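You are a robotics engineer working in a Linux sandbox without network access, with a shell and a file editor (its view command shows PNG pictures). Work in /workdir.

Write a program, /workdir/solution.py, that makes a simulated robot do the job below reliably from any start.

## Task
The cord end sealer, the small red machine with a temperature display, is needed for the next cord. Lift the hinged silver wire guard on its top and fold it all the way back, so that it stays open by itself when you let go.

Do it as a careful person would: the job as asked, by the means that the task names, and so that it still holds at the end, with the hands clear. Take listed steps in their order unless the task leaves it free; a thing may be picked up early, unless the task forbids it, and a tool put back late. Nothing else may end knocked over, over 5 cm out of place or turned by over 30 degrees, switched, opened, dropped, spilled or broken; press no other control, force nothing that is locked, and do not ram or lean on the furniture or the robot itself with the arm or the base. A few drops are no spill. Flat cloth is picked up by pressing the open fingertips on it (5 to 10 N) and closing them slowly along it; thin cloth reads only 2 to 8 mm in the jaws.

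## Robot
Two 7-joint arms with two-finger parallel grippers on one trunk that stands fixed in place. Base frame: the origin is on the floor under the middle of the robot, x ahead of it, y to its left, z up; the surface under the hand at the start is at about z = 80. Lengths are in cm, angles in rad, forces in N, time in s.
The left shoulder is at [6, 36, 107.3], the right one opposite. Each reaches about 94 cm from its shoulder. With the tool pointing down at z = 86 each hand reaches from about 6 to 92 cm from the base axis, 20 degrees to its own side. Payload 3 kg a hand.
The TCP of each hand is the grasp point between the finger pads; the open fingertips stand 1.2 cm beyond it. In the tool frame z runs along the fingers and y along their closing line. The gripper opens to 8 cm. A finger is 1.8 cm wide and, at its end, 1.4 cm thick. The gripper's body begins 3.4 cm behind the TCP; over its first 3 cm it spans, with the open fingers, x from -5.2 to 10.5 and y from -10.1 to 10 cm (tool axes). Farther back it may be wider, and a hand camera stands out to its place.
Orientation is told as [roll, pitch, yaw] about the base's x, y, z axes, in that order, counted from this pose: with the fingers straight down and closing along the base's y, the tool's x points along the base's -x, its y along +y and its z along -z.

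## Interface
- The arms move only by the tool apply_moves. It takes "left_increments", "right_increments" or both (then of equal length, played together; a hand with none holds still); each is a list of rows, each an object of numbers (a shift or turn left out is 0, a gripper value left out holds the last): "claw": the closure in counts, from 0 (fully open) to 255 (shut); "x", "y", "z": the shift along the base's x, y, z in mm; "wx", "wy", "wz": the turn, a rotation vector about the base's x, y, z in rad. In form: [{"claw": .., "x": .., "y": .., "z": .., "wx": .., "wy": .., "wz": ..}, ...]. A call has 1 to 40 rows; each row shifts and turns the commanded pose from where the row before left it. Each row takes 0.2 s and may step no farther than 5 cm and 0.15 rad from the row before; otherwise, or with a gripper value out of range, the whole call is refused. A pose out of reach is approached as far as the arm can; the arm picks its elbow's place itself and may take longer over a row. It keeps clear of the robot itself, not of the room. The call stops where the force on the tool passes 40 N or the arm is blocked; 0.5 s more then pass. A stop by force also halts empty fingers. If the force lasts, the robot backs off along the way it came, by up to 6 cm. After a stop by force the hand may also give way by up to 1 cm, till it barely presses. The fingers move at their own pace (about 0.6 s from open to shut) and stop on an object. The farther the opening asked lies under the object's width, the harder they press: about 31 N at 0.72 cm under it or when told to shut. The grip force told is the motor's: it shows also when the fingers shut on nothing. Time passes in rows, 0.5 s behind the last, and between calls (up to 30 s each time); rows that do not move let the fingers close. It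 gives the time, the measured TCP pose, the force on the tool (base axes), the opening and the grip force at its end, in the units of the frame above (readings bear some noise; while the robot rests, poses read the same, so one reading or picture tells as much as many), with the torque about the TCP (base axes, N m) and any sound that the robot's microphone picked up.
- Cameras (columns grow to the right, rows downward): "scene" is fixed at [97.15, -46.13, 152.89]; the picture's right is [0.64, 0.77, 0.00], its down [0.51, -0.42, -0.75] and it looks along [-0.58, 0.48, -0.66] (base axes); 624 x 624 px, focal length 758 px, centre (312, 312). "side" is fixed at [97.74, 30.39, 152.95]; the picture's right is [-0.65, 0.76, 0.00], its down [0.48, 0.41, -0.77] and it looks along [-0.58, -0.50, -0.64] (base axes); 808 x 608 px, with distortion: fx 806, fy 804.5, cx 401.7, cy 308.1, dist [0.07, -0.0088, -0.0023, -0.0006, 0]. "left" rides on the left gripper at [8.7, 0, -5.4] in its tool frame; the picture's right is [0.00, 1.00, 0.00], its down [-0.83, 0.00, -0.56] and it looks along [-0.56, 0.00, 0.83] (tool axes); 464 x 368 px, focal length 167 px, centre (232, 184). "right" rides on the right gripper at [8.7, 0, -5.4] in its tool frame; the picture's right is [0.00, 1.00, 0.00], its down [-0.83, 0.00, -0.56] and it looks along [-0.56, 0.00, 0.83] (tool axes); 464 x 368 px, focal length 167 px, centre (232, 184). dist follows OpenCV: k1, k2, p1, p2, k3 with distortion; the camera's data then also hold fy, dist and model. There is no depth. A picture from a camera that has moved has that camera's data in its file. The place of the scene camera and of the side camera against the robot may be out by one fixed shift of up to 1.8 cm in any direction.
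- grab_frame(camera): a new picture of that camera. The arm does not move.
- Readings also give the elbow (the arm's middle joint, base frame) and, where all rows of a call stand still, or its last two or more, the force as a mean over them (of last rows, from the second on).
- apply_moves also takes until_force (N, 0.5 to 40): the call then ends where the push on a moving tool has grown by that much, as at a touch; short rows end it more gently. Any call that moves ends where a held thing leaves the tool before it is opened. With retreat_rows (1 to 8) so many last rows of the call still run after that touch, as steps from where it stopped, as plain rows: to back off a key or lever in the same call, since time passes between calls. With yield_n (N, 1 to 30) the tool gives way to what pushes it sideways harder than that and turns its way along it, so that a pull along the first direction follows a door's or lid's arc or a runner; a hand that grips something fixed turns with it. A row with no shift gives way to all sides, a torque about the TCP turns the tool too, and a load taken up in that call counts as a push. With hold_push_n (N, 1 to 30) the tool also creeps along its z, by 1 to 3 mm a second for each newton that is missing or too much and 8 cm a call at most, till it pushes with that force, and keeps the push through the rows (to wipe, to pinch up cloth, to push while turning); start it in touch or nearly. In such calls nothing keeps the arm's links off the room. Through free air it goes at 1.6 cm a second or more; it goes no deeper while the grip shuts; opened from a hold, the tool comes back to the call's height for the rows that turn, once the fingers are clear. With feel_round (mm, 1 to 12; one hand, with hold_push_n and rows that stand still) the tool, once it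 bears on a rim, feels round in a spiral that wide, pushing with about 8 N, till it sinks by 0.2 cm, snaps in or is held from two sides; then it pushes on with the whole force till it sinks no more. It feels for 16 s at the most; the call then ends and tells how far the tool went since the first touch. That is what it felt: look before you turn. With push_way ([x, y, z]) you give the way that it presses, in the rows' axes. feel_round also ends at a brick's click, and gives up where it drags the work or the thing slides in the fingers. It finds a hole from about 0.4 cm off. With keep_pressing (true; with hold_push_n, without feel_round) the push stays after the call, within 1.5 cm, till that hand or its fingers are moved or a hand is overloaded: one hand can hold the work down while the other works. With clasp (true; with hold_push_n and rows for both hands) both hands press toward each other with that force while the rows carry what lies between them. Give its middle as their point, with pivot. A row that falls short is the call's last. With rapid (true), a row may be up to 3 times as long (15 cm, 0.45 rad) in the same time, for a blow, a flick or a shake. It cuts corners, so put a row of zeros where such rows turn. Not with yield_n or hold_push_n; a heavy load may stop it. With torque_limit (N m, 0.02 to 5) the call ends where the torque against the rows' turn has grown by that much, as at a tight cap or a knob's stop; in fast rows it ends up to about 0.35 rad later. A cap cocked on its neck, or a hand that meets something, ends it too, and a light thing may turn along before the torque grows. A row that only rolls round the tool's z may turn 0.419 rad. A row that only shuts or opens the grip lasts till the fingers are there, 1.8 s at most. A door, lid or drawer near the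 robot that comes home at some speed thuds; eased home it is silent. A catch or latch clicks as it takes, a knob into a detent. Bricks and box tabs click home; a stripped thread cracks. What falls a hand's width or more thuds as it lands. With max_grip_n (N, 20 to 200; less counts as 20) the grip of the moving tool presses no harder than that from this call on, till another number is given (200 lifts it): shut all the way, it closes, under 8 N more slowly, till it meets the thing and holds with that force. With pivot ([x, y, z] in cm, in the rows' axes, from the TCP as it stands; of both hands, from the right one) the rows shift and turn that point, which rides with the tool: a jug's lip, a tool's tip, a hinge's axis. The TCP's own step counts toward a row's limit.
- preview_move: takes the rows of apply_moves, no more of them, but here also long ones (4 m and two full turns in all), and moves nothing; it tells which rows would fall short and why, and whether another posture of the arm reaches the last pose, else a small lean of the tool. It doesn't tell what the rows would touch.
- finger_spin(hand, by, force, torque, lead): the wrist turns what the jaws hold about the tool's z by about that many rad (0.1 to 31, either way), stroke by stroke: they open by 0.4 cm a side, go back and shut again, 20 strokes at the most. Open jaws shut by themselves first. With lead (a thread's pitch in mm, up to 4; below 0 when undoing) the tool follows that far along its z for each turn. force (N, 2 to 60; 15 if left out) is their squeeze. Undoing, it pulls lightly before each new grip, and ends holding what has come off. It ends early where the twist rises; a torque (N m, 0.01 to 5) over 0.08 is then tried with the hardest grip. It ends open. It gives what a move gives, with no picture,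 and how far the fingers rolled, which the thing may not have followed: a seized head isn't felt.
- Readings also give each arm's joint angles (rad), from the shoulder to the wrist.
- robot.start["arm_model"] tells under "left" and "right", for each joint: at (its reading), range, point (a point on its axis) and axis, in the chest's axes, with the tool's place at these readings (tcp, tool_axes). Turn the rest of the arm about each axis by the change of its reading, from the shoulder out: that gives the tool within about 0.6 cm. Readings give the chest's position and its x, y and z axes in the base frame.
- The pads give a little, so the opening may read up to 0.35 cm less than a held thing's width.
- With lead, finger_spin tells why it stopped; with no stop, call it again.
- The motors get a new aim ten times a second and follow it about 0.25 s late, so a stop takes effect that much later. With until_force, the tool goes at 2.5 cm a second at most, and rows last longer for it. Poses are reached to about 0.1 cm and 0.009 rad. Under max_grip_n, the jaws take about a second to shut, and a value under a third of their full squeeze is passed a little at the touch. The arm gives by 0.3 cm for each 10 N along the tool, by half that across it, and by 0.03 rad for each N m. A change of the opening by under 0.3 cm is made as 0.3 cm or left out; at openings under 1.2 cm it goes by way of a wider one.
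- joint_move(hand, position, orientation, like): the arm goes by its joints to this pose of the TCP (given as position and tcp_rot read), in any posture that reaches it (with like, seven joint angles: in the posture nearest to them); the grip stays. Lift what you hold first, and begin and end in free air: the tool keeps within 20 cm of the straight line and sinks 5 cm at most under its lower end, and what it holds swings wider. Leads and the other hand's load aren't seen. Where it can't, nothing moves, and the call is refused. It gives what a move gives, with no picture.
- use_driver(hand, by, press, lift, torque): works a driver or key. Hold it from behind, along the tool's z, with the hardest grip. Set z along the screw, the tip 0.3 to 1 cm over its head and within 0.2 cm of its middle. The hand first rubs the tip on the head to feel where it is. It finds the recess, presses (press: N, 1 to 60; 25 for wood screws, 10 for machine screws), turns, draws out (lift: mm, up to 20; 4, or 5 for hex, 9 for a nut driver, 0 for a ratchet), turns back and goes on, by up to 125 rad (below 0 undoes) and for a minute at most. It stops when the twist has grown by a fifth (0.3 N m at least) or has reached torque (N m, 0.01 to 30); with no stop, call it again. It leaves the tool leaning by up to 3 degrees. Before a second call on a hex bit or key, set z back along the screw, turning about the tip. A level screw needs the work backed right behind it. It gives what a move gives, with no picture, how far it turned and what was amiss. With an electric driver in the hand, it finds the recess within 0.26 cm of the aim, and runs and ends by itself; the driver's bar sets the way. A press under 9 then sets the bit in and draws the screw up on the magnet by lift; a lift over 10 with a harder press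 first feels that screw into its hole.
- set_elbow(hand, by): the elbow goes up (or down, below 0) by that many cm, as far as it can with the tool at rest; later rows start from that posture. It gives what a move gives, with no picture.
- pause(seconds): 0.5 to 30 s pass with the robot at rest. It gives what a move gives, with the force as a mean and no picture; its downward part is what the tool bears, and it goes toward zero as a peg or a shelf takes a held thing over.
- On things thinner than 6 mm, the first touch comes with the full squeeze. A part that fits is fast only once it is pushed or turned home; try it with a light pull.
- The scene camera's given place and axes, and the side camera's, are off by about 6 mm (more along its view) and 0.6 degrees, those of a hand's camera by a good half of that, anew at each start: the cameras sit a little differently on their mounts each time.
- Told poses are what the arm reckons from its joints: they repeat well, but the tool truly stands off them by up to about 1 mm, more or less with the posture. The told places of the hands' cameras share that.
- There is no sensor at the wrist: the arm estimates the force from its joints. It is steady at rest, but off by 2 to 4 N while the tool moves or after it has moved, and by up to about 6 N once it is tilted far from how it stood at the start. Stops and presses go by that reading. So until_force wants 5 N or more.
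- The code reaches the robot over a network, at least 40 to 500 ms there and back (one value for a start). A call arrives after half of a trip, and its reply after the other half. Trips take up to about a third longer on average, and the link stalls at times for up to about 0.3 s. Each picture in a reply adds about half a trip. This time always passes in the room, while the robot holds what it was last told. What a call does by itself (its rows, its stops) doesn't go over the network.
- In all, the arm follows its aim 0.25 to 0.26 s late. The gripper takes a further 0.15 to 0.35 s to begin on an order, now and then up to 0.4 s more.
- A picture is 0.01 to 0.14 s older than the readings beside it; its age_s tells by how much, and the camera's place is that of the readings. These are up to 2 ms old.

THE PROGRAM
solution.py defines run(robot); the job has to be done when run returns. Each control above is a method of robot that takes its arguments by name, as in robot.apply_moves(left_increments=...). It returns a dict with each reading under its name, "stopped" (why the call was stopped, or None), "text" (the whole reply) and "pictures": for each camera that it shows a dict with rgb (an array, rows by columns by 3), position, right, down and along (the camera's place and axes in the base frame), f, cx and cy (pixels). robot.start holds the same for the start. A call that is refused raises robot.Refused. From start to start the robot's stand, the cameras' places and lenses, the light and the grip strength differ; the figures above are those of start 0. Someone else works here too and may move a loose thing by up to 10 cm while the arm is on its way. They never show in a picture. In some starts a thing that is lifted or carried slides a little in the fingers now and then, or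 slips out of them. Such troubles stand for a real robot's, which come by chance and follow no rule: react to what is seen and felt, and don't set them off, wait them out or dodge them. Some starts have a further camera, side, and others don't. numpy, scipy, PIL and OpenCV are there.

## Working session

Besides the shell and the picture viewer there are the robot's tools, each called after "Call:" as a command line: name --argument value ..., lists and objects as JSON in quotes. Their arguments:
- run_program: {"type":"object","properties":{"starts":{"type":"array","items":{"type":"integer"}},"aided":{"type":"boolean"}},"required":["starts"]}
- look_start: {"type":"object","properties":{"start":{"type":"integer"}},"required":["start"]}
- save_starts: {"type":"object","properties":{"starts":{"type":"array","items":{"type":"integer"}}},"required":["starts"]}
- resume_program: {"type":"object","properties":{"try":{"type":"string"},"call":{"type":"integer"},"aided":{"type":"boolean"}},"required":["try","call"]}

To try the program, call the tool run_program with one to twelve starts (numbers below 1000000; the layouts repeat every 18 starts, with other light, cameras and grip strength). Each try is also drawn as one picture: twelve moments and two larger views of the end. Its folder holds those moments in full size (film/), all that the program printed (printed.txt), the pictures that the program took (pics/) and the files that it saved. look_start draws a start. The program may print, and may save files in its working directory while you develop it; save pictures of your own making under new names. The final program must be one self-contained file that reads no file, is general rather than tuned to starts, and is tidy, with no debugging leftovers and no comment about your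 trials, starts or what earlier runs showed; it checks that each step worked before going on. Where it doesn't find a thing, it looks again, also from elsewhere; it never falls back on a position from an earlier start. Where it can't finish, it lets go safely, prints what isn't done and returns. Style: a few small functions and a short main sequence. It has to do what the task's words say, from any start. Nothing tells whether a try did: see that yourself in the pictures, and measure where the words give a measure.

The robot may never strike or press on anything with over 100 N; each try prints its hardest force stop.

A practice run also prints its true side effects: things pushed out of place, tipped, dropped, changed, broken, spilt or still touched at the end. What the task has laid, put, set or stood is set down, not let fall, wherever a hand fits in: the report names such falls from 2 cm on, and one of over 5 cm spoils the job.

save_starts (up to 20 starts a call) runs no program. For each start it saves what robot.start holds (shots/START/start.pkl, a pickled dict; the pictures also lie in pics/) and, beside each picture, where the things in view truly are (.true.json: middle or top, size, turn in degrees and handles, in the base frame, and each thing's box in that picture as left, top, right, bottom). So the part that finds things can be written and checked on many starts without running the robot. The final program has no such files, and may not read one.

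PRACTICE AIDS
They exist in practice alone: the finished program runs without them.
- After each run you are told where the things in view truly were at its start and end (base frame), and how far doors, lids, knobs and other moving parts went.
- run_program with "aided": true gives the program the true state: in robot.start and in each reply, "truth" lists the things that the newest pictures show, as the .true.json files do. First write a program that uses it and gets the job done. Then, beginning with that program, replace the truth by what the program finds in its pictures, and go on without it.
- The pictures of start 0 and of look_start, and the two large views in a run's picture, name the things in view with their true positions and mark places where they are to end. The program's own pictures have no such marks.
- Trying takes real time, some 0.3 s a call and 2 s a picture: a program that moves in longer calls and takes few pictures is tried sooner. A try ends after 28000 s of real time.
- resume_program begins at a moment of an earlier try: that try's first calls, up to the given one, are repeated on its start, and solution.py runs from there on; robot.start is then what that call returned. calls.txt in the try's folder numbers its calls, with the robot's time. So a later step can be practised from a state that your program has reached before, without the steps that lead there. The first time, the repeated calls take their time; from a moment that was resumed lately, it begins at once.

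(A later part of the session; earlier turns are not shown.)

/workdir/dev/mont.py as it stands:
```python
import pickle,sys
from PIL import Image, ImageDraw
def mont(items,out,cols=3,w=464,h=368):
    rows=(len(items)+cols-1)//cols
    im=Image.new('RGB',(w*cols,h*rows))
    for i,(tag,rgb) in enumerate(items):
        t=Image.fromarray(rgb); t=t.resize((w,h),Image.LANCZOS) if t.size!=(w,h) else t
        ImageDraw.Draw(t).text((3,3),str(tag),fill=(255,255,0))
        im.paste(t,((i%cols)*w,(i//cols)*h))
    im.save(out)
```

Call:
run_program --starts '[4,5,6,7,8,17]' --aided true

```text
start 4: the program ran to its end; ended at 30 s after 22 calls; force stops 0; side effects: none; picture: runs/005_start4/film.png
truly, at the start (base frame, cm): sealer's wire guard middle [69.8, -7.5, 88.2], turned to -0.0 degrees (shut 0.0, open 105.0); press lever middle [73.0, -35.5, 107.0], turned to -0.0 degrees (shut 0.0, open 72.0); press ram middle [69.5, -32.0, 93.0], slid to 0.0 (shut -0.1, open 2.4); sealer's switch middle [63.2, -10.4, 85.8], slid to 0.0 (shut 0.0, open 1.6); scale pan middle [72.9, 17.5, 84.1], slid to -0.0 (shut -0.2, open 0.8); scale's ZERO key middle [61.3, 13.7, 83.8], slid to -0.0 (shut 0.0, open 0.4); scale's ON key middle [61.3, 16.5, 83.8], slid to -0.0 (shut 0.0, open 0.4); pliers middle [59.2, -36.6, 80.8], turned -87.0 degrees; scale's gram and metre key middle [61.3, 10.9, 83.8], slid to -0.0 (shut 0.0, open 0.4); cord scale middle [69.5, 17.5, 81.5], turned -90.0 degrees; jig's thumb screw middle [90.5, 9.6, 85.8], turned to 0.0 degrees (shut 0.0, open 90.0); winder's crank middle [70.0, -55.2, 88.6], turned to -0.0 degrees (shut 0.0, open 360.0); jig's sliding post middle [90.6, 10.5, 82.9], slid to 0.0 (shut 0.0, open 8.0); counter's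 reset key middle [61.7, -56.5, 84.2], slid to -0.0 (shut 0.0, open 0.4); bracelet jig middle [90.5, 14.5, 83.1], turned -90.0 degrees
truly, at the end (base frame, cm): sealer's wire guard middle [77.6, -7.5, 92.9], turned to 80.2 degrees (shut 0.0, open 105.0); sealer's switch middle [63.2, -10.4, 85.8], slid to 0.0 (shut 0.0, open 1.6); press ram middle [69.5, -32.0, 93.0], slid to 0.0 (shut -0.1, open 2.4); press lever middle [73.0, -35.5, 107.0], turned to -0.0 degrees (shut 0.0, open 72.0); scale's gram and metre key middle [61.3, 10.9, 83.8], slid to -0.0 (shut 0.0, open 0.4); scale's ZERO key middle [61.3, 13.7, 83.8], slid to -0.0 (shut 0.0, open 0.4); scale pan middle [72.9, 17.5, 84.1], slid to -0.0 (shut -0.2, open 0.8); jig's thumb screw middle [90.5, 9.6, 85.8], turned to 0.0 degrees (shut 0.0, open 90.0); scale's ON key middle [61.3, 16.5, 83.8], slid to -0.0 (shut 0.0, open 0.4); cord scale middle [69.5, 17.5, 81.5], turned -90.0 degrees; jig's sliding post middle [90.6, 10.5, 82.9], slid to 0.0 (shut 0.0, open 8.0); royal blue cord length middle [94.2, -16.7, 80.2]; red and white cord length middle [93.0, -19.5, 80.2]; forest green cord length middle [95.0, -23.2, 80.2]; bracelet jig middle [90.5, 14.5, 83.1], turned -90.0 degrees; pliers middle [59.2, -36.6, 80.8], turned -87.0 degrees
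truly, parts that move: sealer's wire guard turns from 0 (shut) to 105 (open) degrees: -0 at the start, -0 to 80.2 on the way, 80.2 at the end; press lever turns from 0 (shut) to 72 (open) degrees: -0 at the start, -0 to -0 on the way, -0 at the end; press ram slides from -1 (shut) to 24 (open) mm: 0 at the start, 0 to 0 on the way, 0 at the end; sealer's switch slides from 0 (shut) to 16 (open) mm: 0 at the start, 0 to 0 on the way, 0 at the end; scale pan slides from -2 (shut) to 8 (open) mm: -0 at the start, -0 to -0 on the way, -0 at the end; scale's ZERO key slides from 0 (shut) to 4 (open) mm: -0 at the start, -0 to -0 on the way, -0 at the end; scale's ON key slides from 0 (shut) to 4 (open) mm: -0 at the start, -0 to -0 on the way, -0 at the end; scale's gram and metre key slides from 0 (shut) to 4 (open) mm: -0 at the start, -0 to -0 on the way, -0 at the end
right 80 None 80.2

start 5: the program ran to its end; ended at 32 s after 22 calls; force stops 0; side effects: none; picture: runs/005_start5/film.png
truly, at the start (base frame, cm): sealer's wire guard middle [64.8, -2.5, 88.2], turned to -0.0 degrees (shut 0.0, open 105.0); press lever middle [68.0, -30.5, 107.0], turned to -0.0 degrees (shut 0.0, open 72.0); press ram middle [64.5, -27.0, 93.0], slid to 0.0 (shut -0.1, open 2.4); scale's ON key middle [56.3, 21.5, 83.8], slid to -0.0 (shut 0.0, open 0.4); scale's ZERO key middle [56.3, 18.7, 83.8], slid to -0.0 (shut 0.0, open 0.4); scale's gram and metre key middle [56.3, 15.9, 83.8], slid to -0.0 (shut 0.0, open 0.4); scale pan middle [67.9, 22.5, 84.1], slid to -0.0 (shut -0.2, open 0.8); winder's crank middle [65.0, -50.2, 88.6], turned to -0.0 degrees (shut 0.0, open 360.0); cord scale middle [64.5, 22.5, 81.5], turned -90.0 degrees; pliers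 middle [54.2, -31.6, 80.8], turned -87.0 degrees; sealer's switch middle [58.2, -5.4, 85.8], slid to 0.0 (shut 0.0, open 1.6); counter's reset key middle [56.7, -51.5, 84.2], slid to -0.0 (shut 0.0, open 0.4)
truly, at the end (base frame, cm): sealer's wire guard middle [75.5, -2.5, 91.8], turned to 105.0 degrees (shut 0.0, open 105.0); sealer's switch middle [58.2, -5.4, 85.8], slid to 0.0 (shut 0.0, open 1.6); press ram middle [64.5, -27.0, 93.0], slid to 0.0 (shut -0.1, open 2.4); press lever middle [68.0, -30.5, 107.0], turned to -0.0 degrees (shut 0.0, open 72.0); scale's gram and metre key middle [56.3, 15.9, 83.8], slid to -0.0 (shut 0.0, open 0.4); scale's ZERO key middle [56.3, 18.7, 83.8], slid to -0.0 (shut 0.0, open 0.4); scale pan middle [67.9, 22.5, 84.1], slid to -0.0 (shut -0.2, open 0.8); jig's thumb screw middle [85.5, 14.6, 85.8], turned to 0.0 degrees (shut 0.0, open 90.0); scale's ON key middle [56.3, 21.5, 83.8], slid to -0.0 (shut 0.0, open 0.4); cord scale middle [64.5, 22.5, 81.5], turned -90.0 degrees; jig's sliding post middle [85.6, 15.5, 82.9], slid to 0.0 (shut 0.0, open 8.0); royal blue cord length middle [89.2, -11.7, 80.2]; red and white cord length middle [88.0, -14.5, 80.2]; forest green cord length middle [90.0, -18.2, 80.2]; bracelet jig middle [85.5, 19.5, 83.1], turned -90.0 degrees; pliers middle [54.2, -31.6, 80.8], turned -87.0 degrees
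truly, parts that move: sealer's wire guard turns from 0 (shut) to 105 (open) degrees: -0 at the start, -0 to 105 on the way, 105 at the end; press lever turns from 0 (shut) to 72 (open) degrees: -0 at the start, -0 to -0 on the way, -0 at the end; press ram slides from -1 (shut) to 24 (open) mm: 0 at the start, 0 to 0 on the way, 0 at the end; scale's ON key slides from 0 (shut) to 4 (open) mm: -0 at the start, -0 to -0 on the way, -0 at the end; scale's ZERO key slides from 0 (shut) to 4 (open) mm: -0 at the start, -0 to -0 on the way, -0 at the end; scale's gram and metre key slides from 0 (shut) to 4 (open) mm: -0 at the start, -0 to -0 on the way, -0 at the end; scale pan slides from -2 (shut) to 8 (open) mm: -0 at the start, -0 to -0 on the way, -0 at the end; winder's crank turns from 0 (shut) to 360 (open) degrees: -0 at the start, -0 to -0 on the way, -0 at the end
right 105 None 105.0

start 6: the program ran to its end; ended at 38 s after 22 calls; force stops 0; side effects: none; picture: runs/005_start6/film.png
truly, at the start (base frame, cm): sealer's wire guard middle [69.8, -2.5, 88.2], turned to -0.0 degrees (shut 0.0, open 105.0); press lever middle [73.0, -30.5, 107.0], turned to -0.0 degrees (shut 0.0, open 72.0); press ram middle [69.5, -27.0, 93.0], slid to 0.0 (shut -0.1, open 2.4); scale's ZERO key middle [61.3, 18.7, 83.8], slid to -0.0 (shut 0.0, open 0.4); scale's ON key middle [61.3, 21.5, 83.8], slid to -0.0 (shut 0.0, open 0.4); scale's gram and metre key middle [61.3, 15.9, 83.8], slid to -0.0 (shut 0.0, open 0.4); scale pan middle [72.9, 22.5, 84.1], slid to -0.0 (shut -0.2, open 0.8); pliers middle [59.2, -31.6, 80.8], turned -87.0 degrees; cord scale middle [69.5, 22.5, 81.5], turned -90.0 degrees; sealer's switch middle [63.2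, -5.4, 85.8], slid to 0.0 (shut 0.0, open 1.6); winder's crank middle [70.0, -50.2, 88.6], turned to -0.0 degrees (shut 0.0, open 360.0); counter's reset key middle [61.7, -51.5, 84.2], slid to -0.0 (shut 0.0, open 0.4)
truly, at the end (base frame, cm): sealer's wire guard middle [75.1, -2.5, 92.9], turned to 60.1 degrees (shut 0.0, open 105.0); sealer's switch middle [63.2, -5.4, 85.8], slid to 0.0 (shut 0.0, open 1.6); press ram middle [69.5, -27.0, 93.0], slid to 0.0 (shut -0.1, open 2.4); press lever middle [73.0, -30.5, 107.0], turned to -0.0 degrees (shut 0.0, open 72.0); scale's gram and metre key middle [61.3, 15.9, 83.8], slid to -0.0 (shut 0.0, open 0.4); scale's ZERO key middle [61.3, 18.7, 83.8], slid to -0.0 (shut 0.0, open 0.4); scale pan middle [72.9, 22.5, 84.1], slid to -0.0 (shut -0.2, open 0.8); jig's thumb screw middle [90.5, 14.6, 85.8], turned to 0.0 degrees (shut 0.0, open 90.0); scale's ON key middle [61.3, 21.5, 83.8], slid to -0.0 (shut 0.0, open 0.4); cord scale middle [69.5, 22.5, 81.5], turned -90.0 degrees; jig's sliding post middle [90.6, 15.5, 82.9], slid to 0.0 (shut 0.0, open 8.0); royal blue cord length middle [94.2, -11.7, 80.2]; red and white cord length middle [93.0, -14.5, 80.2]; forest green cord length middle [95.0, -18.2, 80.2]; bracelet jig middle [90.5, 19.5, 83.1], turned -90.0 degrees; pliers middle [59.2, -31.6, 80.8], turned -87.0 degrees
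truly, parts that move: sealer's wire guard turns from 0 (shut) to 105 (open) degrees: -0 at the start, -0 to 60.1 on the way, 60.1 at the end; press lever turns from 0 (shut) to 72 (open) degrees: -0 at the start, -0 to -0 on the way, -0 at the end; press ram slides from -1 (shut) to 24 (open) mm: 0 at the start, 0 to 0 on the way, 0 at the end; scale's ZERO key slides from 0 (shut) to 4 (open) mm: -0 at the start, -0 to -0 on the way, -0 at the end; scale's ON key slides from 0 (shut) to 4 (open) mm: -0 at the start, -0 to -0 on the way, -0 at the end; scale's gram and metre key slides from 0 (shut) to 4 (open) mm: -0 at the start, -0 to -0 on the way, -0 at the end; scale pan slides from -2 (shut) to 8 (open) mm: -0 at the start, -0 to -0 on the way, -0 at the end; sealer's switch slides from 0 (shut) to 16 (open) mm: 0 at the start, 0 to 0 on the way, 0 at the end
right 60 None 60.1

start 7: the program ran to its end; ended at 33 s after 22 calls; force stops 0; side effects: none; picture: runs/005_start7/film.png
truly, at the start (base frame, cm): sealer's wire guard middle [74.8, 2.5, 88.2], turned to -0.0 degrees (shut 0.0, open 105.0); press lever middle [78.0, -25.5, 107.0], turned to -0.0 degrees (shut 0.0, open 72.0); press ram middle [74.5, -22.0, 93.0], slid to 0.0 (shut -0.1, open 2.4); scale's ON key middle [66.3, 26.5, 83.8], slid to -0.0 (shut 0.0, open 0.4); scale's ZERO key middle [66.3, 23.7, 83.8], slid to -0.0 (shut 0.0, open 0.4); scale's gram and metre key middle [66.3, 20.9, 83.8], slid to -0.0 (shut 0.0, open 0.4); pliers middle [64.2, -26.6, 80.8], turned -87.0 degrees; scale pan middle [77.9, 27.5, 84.1], slid to -0.0 (shut -0.2, open 0.8); cord scale middle [74.5, 27.5, 81.5], turned -90.0 degrees; counter's reset key middle [66.7, -46.5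, 84.2], slid to -0.0 (shut 0.0, open 0.4)
truly, at the end (base frame, cm): sealer's wire guard middle [82.6, 2.5, 92.9], turned to 79.7 degrees (shut 0.0, open 105.0); sealer's switch middle [68.2, -0.4, 85.8], slid to 0.0 (shut 0.0, open 1.6); press ram middle [74.5, -22.0, 93.0], slid to 0.0 (shut -0.1, open 2.4); press lever middle [78.0, -25.5, 107.0], turned to -0.0 degrees (shut 0.0, open 72.0); scale's gram and metre key middle [66.3, 20.9, 83.8], slid to -0.0 (shut 0.0, open 0.4); scale's ZERO key middle [66.3, 23.7, 83.8], slid to -0.0 (shut 0.0, open 0.4); scale pan middle [77.9, 27.5, 84.1], slid to -0.0 (shut -0.2, open 0.8); jig's thumb screw middle [95.5, 19.6, 85.8], turned to 0.0 degrees (shut 0.0, open 90.0); scale's ON key middle [66.3, 26.5, 83.8], slid to -0.0 (shut 0.0, open 0.4); cord scale middle [74.5, 27.5, 81.5], turned -90.0 degrees; jig's sliding post middle [95.6, 20.5, 82.9], slid to 0.0 (shut 0.0, open 8.0); royal blue cord length middle [99.2, -6.7, 80.2]; red and white cord length middle [98.0, -9.5, 80.2]; forest green cord length middle [100.0, -13.2, 80.2]; pliers middle [64.2, -26.6, 80.8], turned -87.0 degrees; bracelet jig middle [95.5, 24.5, 83.1], turned -90.0 degrees
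truly, parts that move: sealer's wire guard turns from 0 (shut) to 105 (open) degrees: -0 at the start, -0 to 79.7 on the way, 79.7 at the end; press lever turns from 0 (shut) to 72 (open) degrees: -0 at the start, -0 to -0 on the way, -0 at the end; press ram slides from -1 (shut) to 24 (open) mm: 0 at the start, 0 to 0 on the way, 0 at the end; scale's ON key slides from 0 (shut) to 4 (open) mm: -0 at the start, -0 to -0 on the way, -0 at the end; scale's ZERO key slides from 0 (shut) to 4 (open) mm: -0 at the start, -0 to -0 on the way, -0 at the end; scale's gram and metre key slides from 0 (shut) to 4 (open) mm: -0 at the start, -0 to -0 on the way, -0 at the end; scale pan slides from -2 (shut) to 8 (open) mm: -0 at the start, -0 to -0 on the way, -0 at the end; counter's reset key slides from 0 (shut) to 4 (open) mm: -0 at the start, -0 to -0 on the way, -0 at the end
left 80 None 79.7

start 8: the program ran to its end; ended at 39 s after 22 calls; force stops 0; side effects: none; picture: runs/005_start8/film.png
truly, at the start (base frame, cm): sealer's wire guard middle [69.8, -7.5, 88.2], turned to -0.0 degrees (shut 0.0, open 105.0); press lever middle [73.0, -35.5, 107.0], turned to -0.0 degrees (shut 0.0, open 72.0); scale's ON key middle [61.3, 16.5, 83.8], slid to -0.0 (shut 0.0, open 0.4); scale pan middle [72.9, 17.5, 84.1], slid to -0.0 (shut -0.2, open 0.8); scale's ZERO key middle [61.3, 13.7, 83.8], slid to -0.0 (shut 0.0, open 0.4); scale's gram and metre key middle [61.3, 10.9, 83.8], slid to -0.0 (shut 0.0, open 0.4); press ram middle [69.5, -32.0, 93.0], slid to 0.0 (shut -0.1, open 2.4); cord scale middle [69.5, 17.5, 81.5], turned -90.0 degrees; jig's thumb screw middle [90.5, 9.6, 85.8], turned to 0.0 degrees (shut 0.0, open 90.0);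 pliers middle [59.2, -36.6, 80.8], turned -87.0 degrees; sealer's switch middle [63.2, -10.4, 85.8], slid to 0.0 (shut 0.0, open 1.6); jig's sliding post middle [90.6, 10.5, 82.9], slid to 0.0 (shut 0.0, open 8.0); bracelet jig middle [90.5, 14.5, 83.1], turned -90.0 degrees; winder's crank middle [70.0, -55.2, 88.6], turned to -0.0 degrees (shut 0.0, open 360.0); grey weighing dish middle [89.0, 37.0, 80.9], turned -90.0 degrees; counter's reset key middle [61.7, -56.5, 84.2], slid to -0.0 (shut 0.0, open 0.4)
truly, at the end (base frame, cm): sealer's wire guard middle [80.5, -7.5, 91.8], turned to 105.0 degrees (shut 0.0, open 105.0); sealer's switch middle [63.2, -10.4, 85.8], slid to 0.0 (shut 0.0, open 1.6); press ram middle [69.5, -32.0, 93.0], slid to 0.0 (shut -0.1, open 2.4); press lever middle [73.0, -35.5, 107.0], turned to -0.0 degrees (shut 0.0, open 72.0); scale's gram and metre key middle [61.3, 10.9, 83.8], slid to -0.0 (shut 0.0, open 0.4); scale's ZERO key middle [61.3, 13.7, 83.8], slid to -0.0 (shut 0.0, open 0.4); scale pan middle [72.9, 17.5, 84.1], slid to -0.0 (shut -0.2, open 0.8); jig's thumb screw middle [90.5, 9.6, 85.8], turned to 0.0 degrees (shut 0.0, open 90.0); scale's ON key middle [61.3, 16.5, 83.8], slid to -0.0 (shut 0.0, open 0.4); cord scale middle [69.5, 17.5, 81.5], turned -90.0 degrees; jig's sliding post middle [90.6, 10.5, 82.9], slid to 0.0 (shut 0.0, open 8.0); royal blue cord length middle [94.2, -16.7, 80.2]; red and white cord length middle [93.0, -19.5, 80.2]; forest green cord length middle [95.0, -23.2, 80.2]; bracelet jig middle [90.5, 14.5, 83.1], turned -90.0 degrees; pliers middle [59.2, -36.6, 80.8], turned -87.0 degrees
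truly, parts that move: sealer's wire guard turns from 0 (shut) to 105 (open) degrees: -0 at the start, -0 to 105 on the way, 105 at the end; press lever turns from 0 (shut) to 72 (open) degrees: -0 at the start, -0 to -0 on the way, -0 at the end; scale's ON key slides from 0 (shut) to 4 (open) mm: -0 at the start, -0 to -0 on the way, -0 at the end; scale pan slides from -2 (shut) to 8 (open) mm: -0 at the start, -0 to -0 on the way, -0 at the end; scale's ZERO key slides from 0 (shut) to 4 (open) mm: -0 at the start, -0 to -0 on the way, -0 at the end; scale's gram and metre key slides from 0 (shut) to 4 (open) mm: -0 at the start, -0 to -0 on the way, -0 at the end; press ram slides from -1 (shut) to 24 (open) mm: 0 at the start, 0 to 0 on the way, 0 at the end; jig's thumb screw turns from 0 (shut) to 90 (open) degrees: 0 at the start, 0 to 0 on the way, 0 at the end
right 105 None 105.0

start 17: the program ran to its end; ended at 32 s after 22 calls; force stops 0; side effects: none; picture: runs/005_start17/film.png
truly, at the start (base frame, cm): sealer's wire guard middle [74.8, 2.5, 88.2], turned to -0.0 degrees (shut 0.0, open 105.0); press lever middle [78.0, -25.5, 107.0], turned to -0.0 degrees (shut 0.0, open 72.0); press ram middle [74.5, -22.0, 93.0], slid to 0.0 (shut -0.1, open 2.4); pliers middle [64.2, -26.6, 80.8], turned -87.0 degrees; scale's ON key middle [66.3, 26.5, 83.8], slid to -0.0 (shut 0.0, open 0.4); scale's ZERO key middle [66.3, 23.7, 83.8], slid to -0.0 (shut 0.0, open 0.4); scale's gram and metre key middle [66.3, 20.9, 83.8], slid to -0.0 (shut 0.0, open 0.4); sealer's switch middle [68.2, -0.4, 85.8], slid to 0.0 (shut 0.0, open 1.6); counter's reset key middle [66.7, -46.5, 84.2], slid to -0.0 (shut 0.0, open 0.4); winder's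 crank middle [75.0, -45.2, 88.6], turned to -0.0 degrees (shut 0.0, open 360.0); cord scale middle [74.5, 27.5, 81.5], turned -90.0 degrees; scale pan middle [77.9, 27.5, 84.1], slid to -0.0 (shut -0.2, open 0.8)
truly, at the end (base frame, cm): sealer's wire guard middle [85.5, 2.5, 91.8], turned to 105.0 degrees (shut 0.0, open 105.0); sealer's switch middle [68.2, -0.4, 85.8], slid to 0.0 (shut 0.0, open 1.6); press ram middle [74.5, -22.0, 93.0], slid to 0.0 (shut -0.1, open 2.4); press lever middle [78.0, -25.5, 107.0], turned to -0.0 degrees (shut 0.0, open 72.0); scale's gram and metre key middle [66.3, 20.9, 83.8], slid to -0.0 (shut 0.0, open 0.4); scale's ZERO key middle [66.3, 23.7, 83.8], slid to -0.0 (shut 0.0, open 0.4); jig's thumb screw middle [95.5, 19.6, 85.8], turned to 0.0 degrees (shut 0.0, open 90.0); scale pan middle [77.9, 27.5, 84.1], slid to -0.0 (shut -0.2, open 0.8); scale's ON key middle [66.3, 26.5, 83.8], slid to -0.0 (shut 0.0, open 0.4); cord scale middle [74.5, 27.5, 81.5], turned -90.0 degrees; jig's sliding post middle [95.6, 20.5, 82.9], slid to 0.0 (shut 0.0, open 8.0); royal blue cord length middle [99.2, -6.7, 80.2]; red and white cord length middle [98.0, -9.5, 80.2]; counter's reset key middle [66.7, -46.5, 84.2], slid to -0.0 (shut 0.0, open 0.4); pliers middle [64.2, -26.6, 80.8], turned -87.0 degrees; forest green cord length middle [100.0, -13.2, 80.2]
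truly, parts that move: sealer's wire guard turns from 0 (shut) to 105 (open) degrees: -0 at the start, -0 to 105 on the way, 105 at the end; press lever turns from 0 (shut) to 72 (open) degrees: -0 at the start, -0 to -0 on the way, -0 at the end; press ram slides from -1 (shut) to 24 (open) mm: 0 at the start, 0 to 0 on the way, 0 at the end; scale's ON key slides from 0 (shut) to 4 (open) mm: -0 at the start, -0 to -0 on the way, -0 at the end; scale's ZERO key slides from 0 (shut) to 4 (open) mm: -0 at the start, -0 to -0 on the way, -0 at the end; scale's gram and metre key slides from 0 (shut) to 4 (open) mm: -0 at the start, -0 to -0 on the way, -0 at the end; sealer's switch slides from 0 (shut) to 16 (open) mm: 0 at the start, 0 to 0 on the way, 0 at the end; counter's reset key slides from 0 (shut) to 4 (open) mm: -0 at the start, -0 to -0 on the way, -0 at the end
left 105 None 105.0
```

```bash
cd /workdir; python3 -c "
import sys;sys.path.insert(0,'dev')
from mont import *
it=[]
for s in (6,7):
    d=pickle.load(open(f'runs/005_start{s}/shots.pkl','rb'))
    it+=[(f'{s} {t} {a}',p['rgb']) for t,p,pos,rot,a in d['shots'] if t!='high']
mont(it,'/tmp/a.png')
for s in (4,5,6,7,8,17):
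    d=pickle.load(open(f'runs/005_start{s}/shots.pkl','rb'))
    print(s,[(t,(pos-d['H']).round(1).tolist()) for t,p,pos,rot,a in d['shots']][:3], d['shots'][0][1]['f'])
"
```

```text
4 [('high', [4.0, -0.1, 15.9]), ('yawp', [2.0, 5.0, 11.1]), ('yawm', [2.0, -4.9, 11.0])] 167.1
5 [('high', [4.0, 0.0, 15.9]), ('yawp', [2.0, 4.9, 11.1]), ('yawm', [2.0, -4.9, 10.9])] 167.1
6 [('high', [4.0, 0.0, 16.1]), ('yawp', [2.0, 5.0, 11.0]), ('yawm', [2.0, -5.0, 10.9])] 167.1
7 [('high', [4.0, 0.0, 16.0]), ('yawp', [2.0, 4.9, 11.1]), ('yawm', [2.0, -5.0, 11.0])] 167.1
8 [('high', [3.9, 0.2, 16.1]), ('yawp', [1.9, 5.0, 11.0]), ('yawm', [2.0, -4.9, 10.9])] 167.1
17 [('high', [4.1, 0.0, 16.0]), ('yawp', [2.0, 5.0, 11.1]), ('yawm', [2.0, -5.1, 10.9])] 167.1
```

View /tmp/a.png

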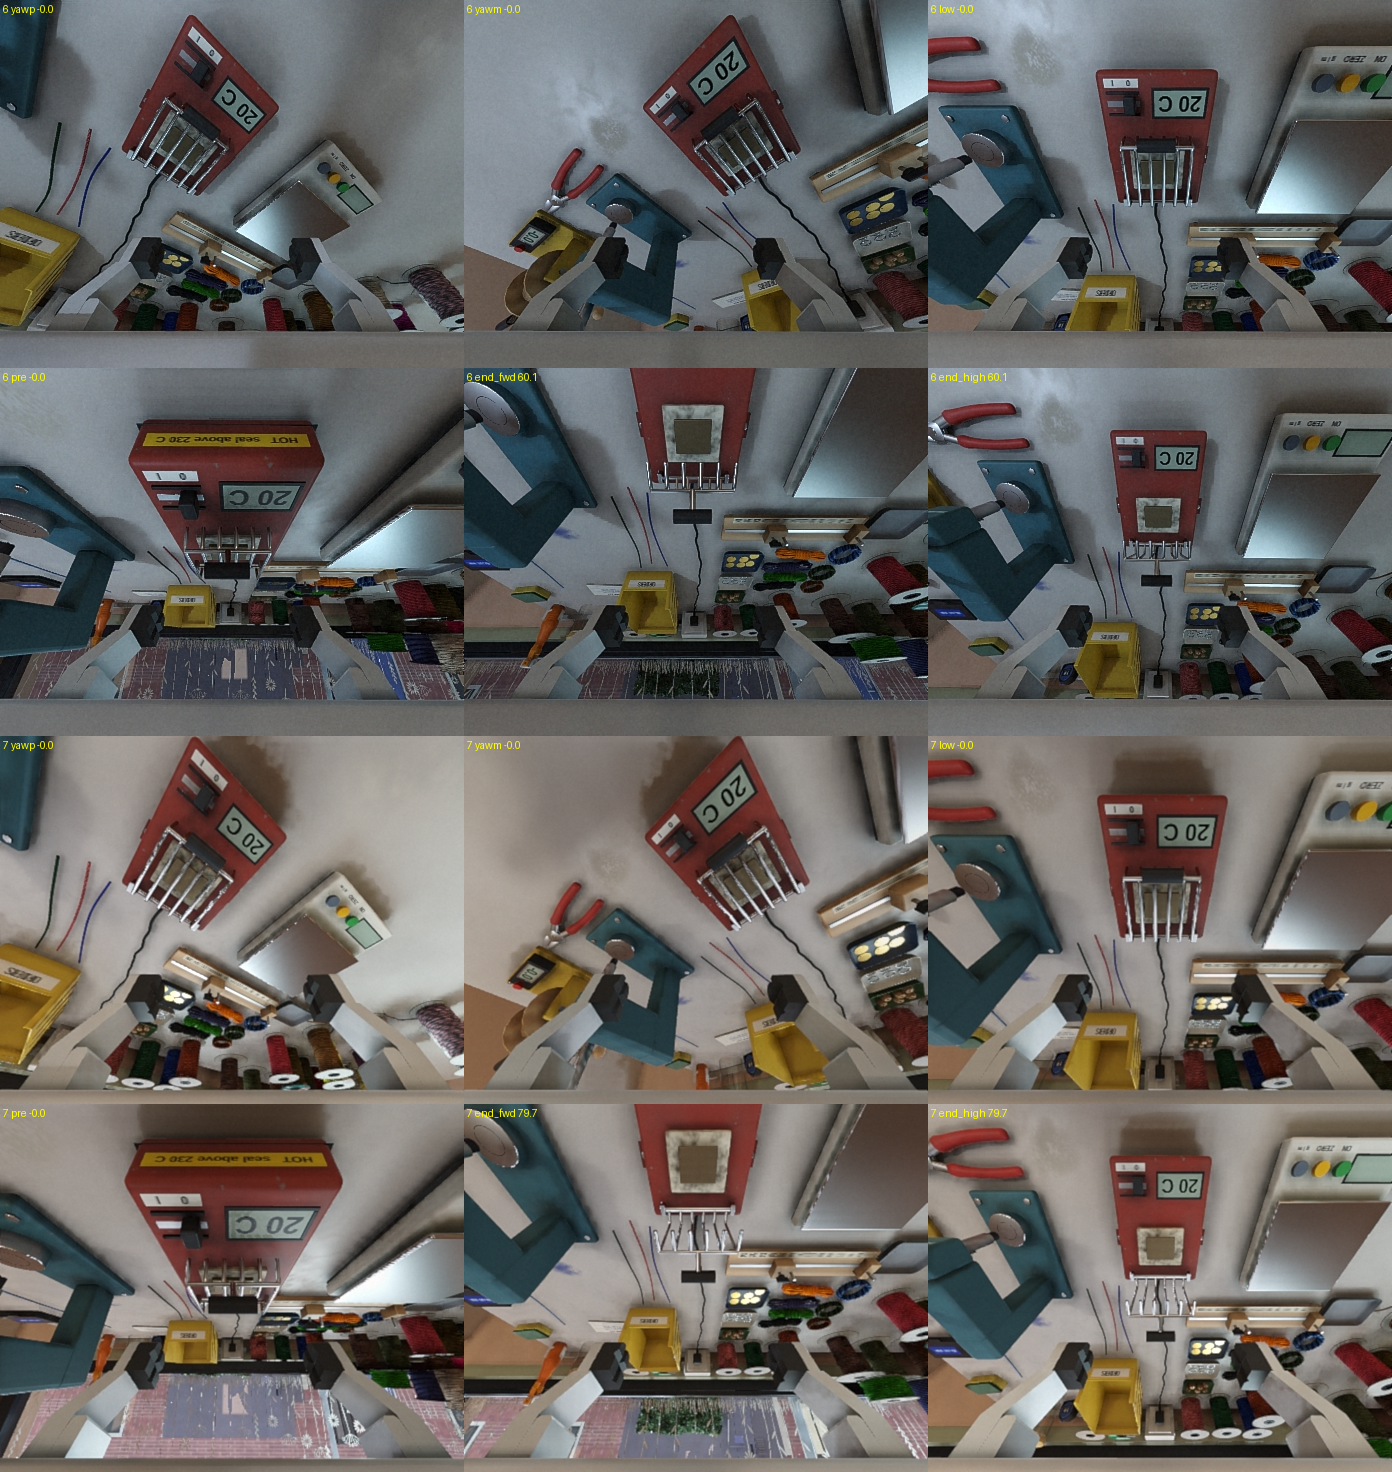

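```bash
cd /workdir; cat > dev/fit0.py <<'E'
import pickle,glob,numpy as np,cv2
from scipy.optimize import least_squares
from scipy.ndimage import map_coordinates
from scipy.special import expit
from scipy.spatial.transform import Rotation as Rot
def project(c,P):
    d=P-c['position']; z=d@c['along']; x=d@c['right']/z; y=d@c['down']/z
    return np.stack([c['cx']+c['f']*x, c['cy']+c.get('fy',c['f'])*y],-1)
def redness(rgb):
    a=rgb.astype(np.float32); w=np.median(a.reshape(-1,3),0); a=a/w
    return a[...,0]-a[...,1]
def samp(im,c,P):
    uv=project(c,P)-0.5
    return map_coordinates(im,[uv[...,1],uv[...,0]],order=1,mode='nearest')
def box(X,Y,r,s): return expit((X-r[0])/s)*expit((r[1]-X)/s)*expit((Y-r[2])/s)*expit((r[3]-Y)/s)
DISP=[-15.0,-11.8,-0.55,5.65]; LAB=[-15.85,-14.95,-5.75,-2.05]
X,Y=np.meshgrid(np.arange(-16.25,-11.0,0.1),np.arange(-6.05,6.06,0.1),indexing='ij')
keep=~((X>-14.75)&(Y<-1.2))
X,Y=X[keep],Y[keep]
PTS=np.stack([X,Y,np.full_like(X,-0.8)],-1)
def std(v): return (v-v.mean())/v.std()
def fit(c,g,disp=DISP,lab=LAB):
    red=redness(c['rgb'])
    for blur,s in((2.5,0.2),(0.7,0.07)):
        im=cv2.GaussianBlur(red,(0,0),blur); t=std(-box(X,Y,disp,s)-box(X,Y,lab,s))
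        o=least_squares(lambda p: std(samp(im,c,p[:3]+Rot.from_euler('z',p[3]).apply(PTS)))-t,g,x_scale=[1,1,1,.1],diff_step=None)
        g=o.x
    return g,1-o.cost/len(t)
if __name__=='__main__':
  np.set_printoptions(precision=2,suppress=True,linewidth=200)
  for f in sorted(glob.glob('runs/005*/shots.pkl')):
    d=pickle.load(open(f,'rb')); print(f,d['hand'])
    A=[];b=[]
    for t,c,pos,rot,a in d['shots']:
        if t=='end_fwd': continue
        g,q=fit(c,np.r_[d['P'],0])
        R=Rot.from_euler('xyz',rot).as_matrix()@np.diag([-1,1,-1])
        mid=np.array([-13.5,0,-0.8]); e=g[:3]+Rot.from_euler('z',g[3]).apply(mid)-d['P']-mid
        print('  %-8s'%t,'err',e,'yaw %.2f'%np.degrees(g[3]),'q %.3f'%q,'in tool',R.T@e)
E
python3 dev/fit0.py
```

```text
runs/005_start17/shots.pkl left
  high     err [ 0.52  0.01 -1.34] yaw -0.22 q 0.979 in tool [-0.52  0.02  1.34]
  yawp     err [ 0.41  0.33 -1.18] yaw -0.28 q 0.978 in tool [-0.52 -0.01  1.18]
  yawm     err [ 0.4  -0.31 -1.2 ] yaw -0.23 q 0.979 in tool [-0.51  0.02  1.2 ]
  low      err [ 0.57  0.02 -1.18] yaw -0.22 q 0.982 in tool [-0.56  0.01  1.18]
  pre      err [ 0.92  0.05 -0.54] yaw -0.39 q 0.959 in tool [-0.53  0.05  0.93]
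  end_high err [ 0.52  0.   -1.35] yaw -0.19 q 0.982 in tool [-0.51  0.    1.36]
runs/005_start4/shots.pkl right
  high     err [-0.04  0.2  -0.66] yaw -0.54 q 0.977 in tool [0.04 0.2  0.66]
  yawp     err [-0.12  0.07 -0.55] yaw -0.52 q 0.980 in tool [0.05 0.13 0.55]
  yawm     err [ 0.13  0.28 -0.51] yaw -0.46 q 0.981 in tool [0.07 0.29 0.51]
  low      err [-0.03  0.24 -0.5 ] yaw -0.66 q 0.982 in tool [0.03 0.25 0.5 ]
  pre      err [ 0.07  0.26 -0.25] yaw -0.50 q 0.944 in tool [0.06 0.26 0.26]
  end_high err [-0.06  0.22 -0.64] yaw -0.41 q 0.981 in tool [0.07 0.22 0.64]
runs/005_start5/shots.pkl right
  high     err [ 0.   -0.21 -0.73] yaw -0.72 q 0.975 in tool [-0.   -0.21  0.73]
  yawp     err [ 0.09 -0.23 -0.6 ] yaw -0.61 q 0.978 in tool [ 0.08 -0.23  0.6 ]
  yawm     err [-0.03 -0.03 -0.51] yaw -0.69 q 0.978 in tool [ 0.   -0.04  0.51]
  low      err [ 0.05 -0.12 -0.56] yaw -0.40 q 0.979 in tool [-0.05 -0.12  0.56]
  pre      err [ 0.23 -0.08 -0.2 ] yaw -0.46 q 0.953 in tool [-0.1  -0.08  0.29]
  end_high err [-0.12 -0.14 -0.7 ] yaw -0.67 q 0.982 in tool [ 0.12 -0.15  0.7 ]
runs/005_start6/shots.pkl right
  high     err [ 0.51 -0.35 -0.75] yaw -0.61 q 0.981 in tool [-0.51 -0.35  0.75]
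  yawp     err [ 0.58 -0.03 -0.6 ] yaw -0.55 q 0.981 in tool [-0.43 -0.39  0.6 ]
  yawm     err [ 0.21 -0.53 -0.57] yaw -0.56 q 0.980 in tool [-0.5  -0.28  0.57]
  low      err [ 0.52 -0.36 -0.57] yaw -0.47 q 0.981 in tool [-0.52 -0.36  0.58]
  pre      err [ 0.52 -0.33 -0.06] yaw -0.67 q 0.923 in tool [-0.42 -0.33  0.31]
  end_high err [ 0.49 -0.31 -0.63] yaw 0.41 q 0.976 in tool [-0.5  -0.31  0.63]
runs/005_start7/shots.pkl left
  high     err [-0.39  0.1  -0.11] yaw -0.11 q 0.976 in tool [0.39 0.1  0.11]
  yawp     err [-0.42 -0.24  0.08] yaw -0.21 q 0.981 in tool [ 0.47  0.08 -0.08]
  yawm     err [-0.27  0.37  0.07] yaw -0.15 q 0.982 in tool [ 0.44  0.11 -0.07]
  low      err [-0.45  0.09  0.08] yaw -0.35 q 0.981 in tool [ 0.45  0.09 -0.08]
  pre      err [-0.7   0.08  0.09] yaw -0.62 q 0.958 in tool [ 0.56  0.08 -0.43]
  end_high err [-0.45  0.1  -0.15] yaw -0.35 q 0.983 in tool [0.45 0.1  0.15]
runs/005_start8/shots.pkl right
  high     err [-0.02  0.12 -0.46] yaw -0.11 q 0.977 in tool [0.02 0.12 0.46]
  yawp     err [-0.08  0.   -0.26] yaw 0.01 q 0.975 in tool [0.06 0.06 0.26]
  yawm     err [ 0.11  0.13 -0.28] yaw 0.02 q 0.977 in tool [-0.    0.17  0.28]
  low      err [ 0.01  0.14 -0.27] yaw 0.11 q 0.979 in tool [-0.01  0.14  0.27]
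  pre      err [ 0.07  0.15 -0.06] yaw 0.12 q 0.959 in tool [-0.03  0.15  0.09]
  end_high err [-0.02  0.11 -0.45] yaw -0.02 q 0.984 in tool [0.02 0.11 0.45]
```

```bash
cd /workdir; cat > solution.py <<'E'
"""Fold back the wire guard of the cord end sealer.

The hand camera measures the sealer, the fingers take the guard's handle by its two
ends and carry it round the hinge to its stop, and pictures confirm that it stays open.
Lengths are in cm. A sealer pose is (x, y, z, yaw) of the middle of the hinge.
"""
import cv2
import numpy as np
from scipy.ndimage import map_coordinates
from scipy.optimize import least_squares
from scipy.spatial.transform import Rotation
from scipy.special import expit

# The machine in its own frame: origin in the hinge, x from the display to the hinge, z up.
# Patches on its top are (x from, x to, y from, y to).
TOP = (-16.7, 0.7, -6.2, 6.2)
DISPLAY = (-15.0, -11.9, -0.55, 5.5)
LABEL = (-15.85, -14.95, -5.6, -2.0)
HOT_PLATE = (-8.2, -1.8, -3.6, 3.6)
TOP_Z = -0.8
PANEL = np.array([-13.5, 0.0, TOP_Z])
HANDLE = np.array([-10.4, 0.0, 4.2])
HANDLE_GRIP = (4.6, 5.4)
HINGE_HEIGHT = 5.9
OPEN_ANGLE = 105.0

TABLE_Z = 80.0
CLEAR_X = 45.0
PAD_MIDDLE = 0.25
TRIES = 5

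# Viewpoints: the TCP in the machine's frame, the hand's yaw and its forward lean in degrees.
OVERHEAD = [((-8.5, 3.0, 18.0), -35, 0), ((-8.5, -3.0, 18.0), 35, 0), ((-7.0, 0.0, 19.0), 0, 0)]
FRONT = [((-15.5, 0.0, 13.0), 0, 45)]


class Unfinished(Exception):
    """The job cannot go on."""


# ---------------------------------------------------------------- geometry

def place(sealer, points):
    """Points of the machine's frame in the base frame."""
    return sealer[:3] + Rotation.from_euler("z", sealer[3]).apply(points)


def handle_at(sealer, angle):
    return place(sealer, Rotation.from_euler("y", angle, degrees=True).apply(HANDLE))


def attitude(sealer, yaw=0, lean=0):
    """The hand's turn from straight down, with its fingers leaning toward the hinge."""
    return Rotation.from_euler("yz", [-np.radians(lean), sealer[3] + np.radians(yaw)])


def sample(image, view, points):
    """The image's values where the view shows these points; NaN outside the picture."""
    ray = points - view["position"]
    depth = np.maximum(ray @ view["along"], 1e-3)
    x, y = ray @ view["right"] / depth, ray @ view["down"] / depth
    bend = 1 + abs(view.get("dist", [0])[0]) * 0 + view.get("dist", [0])[0] * np.minimum(x * x + y * y, 1)
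    column = view["cx"] + view["f"] * x * bend - 0.5
    row = view["cy"] + view.get("fy", view["f"]) * y * bend - 0.5
    return map_coordinates(image, [row, column], order=1, cval=np.nan)


def patch(x, y, bounds, softness):
    """1 inside a rectangle and 0 outside, with soft edges."""
    x0, x1, y0, y1 = bounds
    return np.prod([expit(d / softness) for d in (x - x0, x1 - x, y - y0, y1 - y)], axis=0)


def grid(x_range, y_range, step):
    return np.meshgrid(np.arange(*x_range, step), np.arange(*y_range, step), indexing="ij")


# ---------------------------------------------------------------- seeing

def red_mask(view):
    r, g, b = cv2.split(cv2.GaussianBlur(view["rgb"], (0, 0), 0.8).astype(np.float32))
    return np.clip(((r - g - np.abs(g - b)) / (r + g + b + 20) - 0.06) / 0.12, 0, 1)


def spot_sealer(views):
    """Rough pose: where the red in a plan view of the table best matches the machine's top."""
    step, height = 0.5, TABLE_Z + HINGE_HEIGHT
    x, y = grid((25, 115), (-70, 70), step)
    plane = np.stack([x, y, np.full_like(x, height + TOP_Z)], axis=-1)
    seen = np.array([sample(red_mask(view), view, plane) for view in views])
    plan = (np.nansum(seen, axis=0) / np.maximum(np.isfinite(seen).sum(axis=0), 1)).astype(np.float32)
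    middle, half = np.array([(TOP[0] + TOP[1]) / 2, 0, 0]), 26
    u, v = grid((-half * step, (half + 0.5) * step), (-half * step, (half + 0.5) * step), step)
    best, found = 0.55, None
    for yaw in np.radians(np.arange(-45, 46, 5)):
        a, b = middle[0] + u * np.cos(yaw) + v * np.sin(yaw), v * np.cos(yaw) - u * np.sin(yaw)
        model = patch(a, b, TOP, 0.3) - sum(patch(a, b, p, 0.3) for p in (DISPLAY, LABEL, HOT_PLATE))
        match = cv2.matchTemplate(plan, model.astype(np.float32), cv2.TM_CCORR)
        match /= np.sqrt((model ** 2).sum() * (cv2.matchTemplate(plan ** 2, np.ones_like(model, np.float32), cv2.TM_CCORR) + 50))
        i, j = np.unravel_index(match.argmax(), match.shape)
        if match[i, j] > best:
            centre = np.array([x[i + half, 0], y[0, j + half], height, yaw])
            best, found = match[i, j], np.append(place(centre, -middle), yaw)
    spot_sealer.best = best
    return found


def fit_panel(view, guess):
    """Line the display and the switch label up with one picture: (x, y, z, yaw) of the panel, or None."""
    x, y = grid((-16.25, -11.0), (-6.0, 6.05), 0.1)
    flat = (x < LABEL[1] + 0.2) | (y > DISPLAY[2] - 0.6)
    x, y = x[flat], y[flat]
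    points = np.stack([x, y, np.full_like(x, TOP_Z)], axis=-1) - PANEL
    balanced = view["rgb"] / np.median(view["rgb"], axis=(0, 1))
    red = balanced[..., 0] - balanced[..., 1]

    def standard(values):
        values = np.nan_to_num(values)
        return (values - values.mean()) / (values.std() + 1e-6)

    def misfit_at(blur, softness):
        image = cv2.GaussianBlur(red, (0, 0), blur)
        model = standard(-patch(x, y, DISPLAY, softness) - patch(x, y, LABEL, softness))
        return lambda pose: standard(sample(image, view, place(pose, points))) - model

    coarse, fine = misfit_at(2.0, 0.2), misfit_at(0.7, 0.07)
    start = np.append(place(guess, PANEL), guess[3])
    shifts = np.arange(-3, 3.1, 0.5)
    pose = min((start + [dx, dy, 0, 0] for dx in shifts for dy in shifts), key=lambda p: np.sum(coarse(p) ** 2))
    for misfit in (coarse, fine):
        fit = least_squares(misfit, pose, x_scale=[1, 1, 1, 0.1], max_nfev=40)
        pose = fit.x
    fit_panel.q = 1 - fit.cost / len(x)
    return pose if 1 - fit.cost / len(x) > 0.85 else None


def measure_sealer(views, guess):
    """The sealer's pose and the camera's offset on its mount, or None.

    The offset turns with the hand while the machine stays put, so views from differently
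    turned hands tell the two apart.
    """
    fits = [fit_panel(view, guess) for view in views]
    if any(fit is None for fit in fits):
        return None
    terms = [np.hstack([np.eye(3), -camera_axes(view)]) for view in views]
    small_offset = 0.2 * np.eye(6)[3:]
    solution = np.linalg.lstsq(np.vstack(terms + [small_offset]),
                               np.concatenate([fit[:3] for fit in fits] + [np.zeros(3)]), rcond=None)[0]
    if max(np.linalg.norm(term @ solution - fit[:3]) for term, fit in zip(terms, fits)) > 0.5:
        return None
    yaw = np.median([fit[3] for fit in fits])
    return np.append(place(np.append(solution[:3], yaw), -PANEL), yaw), solution[3:]


def camera_axes(view):
    return np.column_stack([view["right"], view["down"], view["along"]])


def guard_angle(views, sealer, offset):
    """The angle at which all views show the black handle on its arc, or None."""
    angles = np.arange(-3, OPEN_ANGLE + 9)
    axis = attitude(sealer).apply([0, 1, 0])
    u, v = (a.ravel() for a in grid((-2.6, 2.61), (-1.3, 1.31), 0.2))
    inside = (np.abs(u) < 1.7) & (np.abs(v) < 0.6)
    around = (np.abs(u) > 2.1) | (np.abs(v) > 0.85)
    contrast = []
    for view in views:
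        view = dict(view, position=view["position"] + camera_axes(view) @ offset)
        light = view["rgb"].max(axis=2).astype(float)
        light = np.clip(light / np.median(light), 0.3, 0.7)
        for angle in angles:
            centre = handle_at(sealer, angle)
            across = np.cross(centre - view["position"], axis)
            values = sample(light, view, centre + np.outer(u, axis) + np.outer(v, across / np.linalg.norm(across)))
            contrast.append(values[around].mean() - values[inside].mean())
    contrast = np.nan_to_num(contrast).reshape(len(views), -1)
    score = contrast.mean(axis=0)
    guard_angle.c = contrast; guard_angle.s = score
    return float(np.clip(angles[score.argmax()], 0, OPEN_ANGLE)) if score.max() > 0.1 else None
E
cat > dev/ev0.py <<'E'
import sys,pickle,glob,numpy as np
sys.path.insert(0,'.')
import solution as S
np.set_printoptions(precision=2,suppress=True,linewidth=200)
import json
for s in range(18):
    d=pickle.load(open(f'shots/{s}/start.pkl','rb'))
    P=[t for t in json.load(open(f'shots/{s}/pics/000_left.true.json'))['things'] if 'guard' in t['name']][0]['pivot']
    out=[]
    for cams in (list(d['pictures']),['scene','left','right'],['scene'],['left'],['right']):
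        r=S.spot_sealer([d['pictures'][c] for c in cams])
        out.append('None' if r is None else '%s %.2f'%((np.r_[r[:2]-P[:2],np.degrees(r[3])]).round(1),S.spot_sealer.best))
    print(s,' | '.join(out))
for f in sorted(glob.glob('runs/005*/shots.pkl')):
    d=pickle.load(open(f,'rb')); v={t:c for t,c,*_ in d['shots']}
    g=S.spot_sealer(list(d['start']['pictures'].values()))
    m=S.measure_sealer([v[k] for k in('high','yawp','yawm','pre')],g)
    print(f,m[0]-np.r_[d['P'],0],m[1],S.guard_angle([v[k] for k in('high','yawp','yawm')],*m),S.guard_angle.s.max().round(2),S.guard_angle([v['end_high'],v['end_fwd']],*m),S.guard_angle.s.max().round(2),d['shots'][-1][-1])
E
python3 dev/ev0.py
```

```text
0 [0. 0. 0.] 0.78 | [ 0.  -0.5  0. ] 0.76 | [-0.1  0.4 10. ] 0.70 | [0. 1. 0.] 0.71 | [-0.  -1.3  5. ] 0.65
1 [0. 0. 0.] 0.77 | [0. 0. 0.] 0.78 | [ 0.5 -0.5  0. ] 0.67 | [0. 1. 0.] 0.70 | [-0.5 -1.5  0. ] 0.69
2 [-0.5  0.   0. ] 0.77 | [-0.5  0.7  5. ] 0.75 | [-1.   0.2  5. ] 0.65 | [-0.5  1.5  0. ] 0.74 | [-0.5 -2.   0. ] 0.66
3 [0.5 0.  0. ] 0.73 | [0. 0. 0.] 0.72 | [2. 0. 0.] 0.71 | [0.  1.5 0. ] 0.72 | [-0.5 -1.5  0. ] 0.70
4 [0. 0. 0.] 0.80 | [-0.5  0.   0. ] 0.79 | [-0.5 -0.3  5. ] 0.73 | [-0.5  1.   0. ] 0.69 | [ 0. -1.  0.] 0.72
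5 [0.  0.5 0. ] 0.76 | [0. 0. 0.] 0.78 | [-0.  -0.3  5. ] 0.65 | [0.5 1.  0. ] 0.71 | [-0.5 -2.5  0. ] 0.69
6 [0.5 1.2 5. ] 0.70 | [0.5 0.  0. ] 0.73 | [1.5 0.7 5. ] 0.68 | [-0.5  1.5  0. ] 0.69 | [ 0.5 -2.5  0. ] 0.68
7 [0. 0. 0.] 0.76 | [ 0.  -0.5  0. ] 0.76 | [1.  0.2 5. ] 0.68 | [-0.5  1.5  0. ] 0.70 | [-0.5 -2.   0. ] 0.64
8 [ 0.  -0.5  0. ] 0.78 | [-0.5 -1.   0. ] 0.82 | [-0.5 -1.5  0. ] 0.76 | [-0.5  0.5  0. ] 0.70 | [-0.5 -1.5  0. ] 0.70
9 [0.5 0.  0. ] 0.77 | [0. 0. 0.] 0.79 | [1.5 0.  0. ] 0.70 | [0. 1. 0.] 0.70 | [-0.5 -1.   0. ] 0.74
10 [0. 0. 0.] 0.81 | [ 0.  -0.5  0. ] 0.83 | [-1.  -0.5  0. ] 0.75 | [0.  0.5 0. ] 0.72 | [ 0. -1.  0.] 0.68
11 [-0.5  0.5  0. ] 0.78 | [-0.5  0.7  5. ] 0.78 | [-0.6  1.4 10. ] 0.71 | [-1.   1.5  0. ] 0.73 | [ 0. -2.  0.] 0.71
12 [0. 0. 0.] 0.76 | [0. 0. 0.] 0.74 | [ 1.4 -0.1 10. ] 0.66 | [-0.5  1.   0. ] 0.72 | [-0.5 -2.   0. ] 0.70
13 [ 0.5 -0.5  0. ] 0.77 | [0.5 0.  0. ] 0.74 | [ 0.5 -0.5  0. ] 0.65 | [0. 2. 0.] 0.70 | [ 0. -2.  0.] 0.71
14 [0. 0. 0.] 0.76 | [0. 0. 0.] 0.73 | [ 0.  -0.5  0. ] 0.63 | [-1.   1.5  0. ] 0.69 | [ 0.5 -1.5  0. ] 0.68
15 [ 0.  -0.5  0. ] 0.78 | [0. 0. 0.] 0.78 | [0.5 0.5 0. ] 0.72 | [0.5 0.  0. ] 0.69 | [-0.5 -1.5  0. ] 0.61
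16 [0. 0. 0.] 0.77 | [0.  0.5 0. ] 0.77 | [-0.   2.2  5. ] 0.63 | [0. 1. 0.] 0.69 | [ 0. -1.  0.] 0.70
17 [-0.  -0.2 -5. ] 0.67 | [-0.5  0.3 -5. ] 0.62 | [2. 3. 0.] 0.61 | [-0.5  2.   0. ] 0.67 | [-1.  -2.5  0. ] 0.64
runs/005_start17/shots.pkl [ 0.08 -0.04 -0.15 -0.  ] [-0.   -0.11 -0.64] 0.0 0.28 105.0 0.35 105.0
runs/005_start4/shots.pkl [ 0.13 -0.08 -0.09 -0.01] [-0.18  0.06  0.2 ] 0.0 0.27 80.0 0.33 80.2
runs/005_start5/shots.pkl [ 0.15 -0.22  0.13 -0.01] [ 0.09  0.19 -0.01] 0.0 0.28 105.0 0.33 105.0Traceback (most recent call last):
  File "/workdir/dev/ev0.py", line 18, in <module>
    print(f,m[0]-np.r_[d['P'],0],m[1],S.guard_angle([v[k] for k in('high','yawp','yawm')],*m),S.guard_angle.s.max().round(2),S.guard_angle([v['end_high'],v['end_fwd']],*m),S.guard_angle.s.max().round(2),d['shots'][-1][-1])
            ~^^^
TypeError: 'NoneType' object is not subscriptable
```

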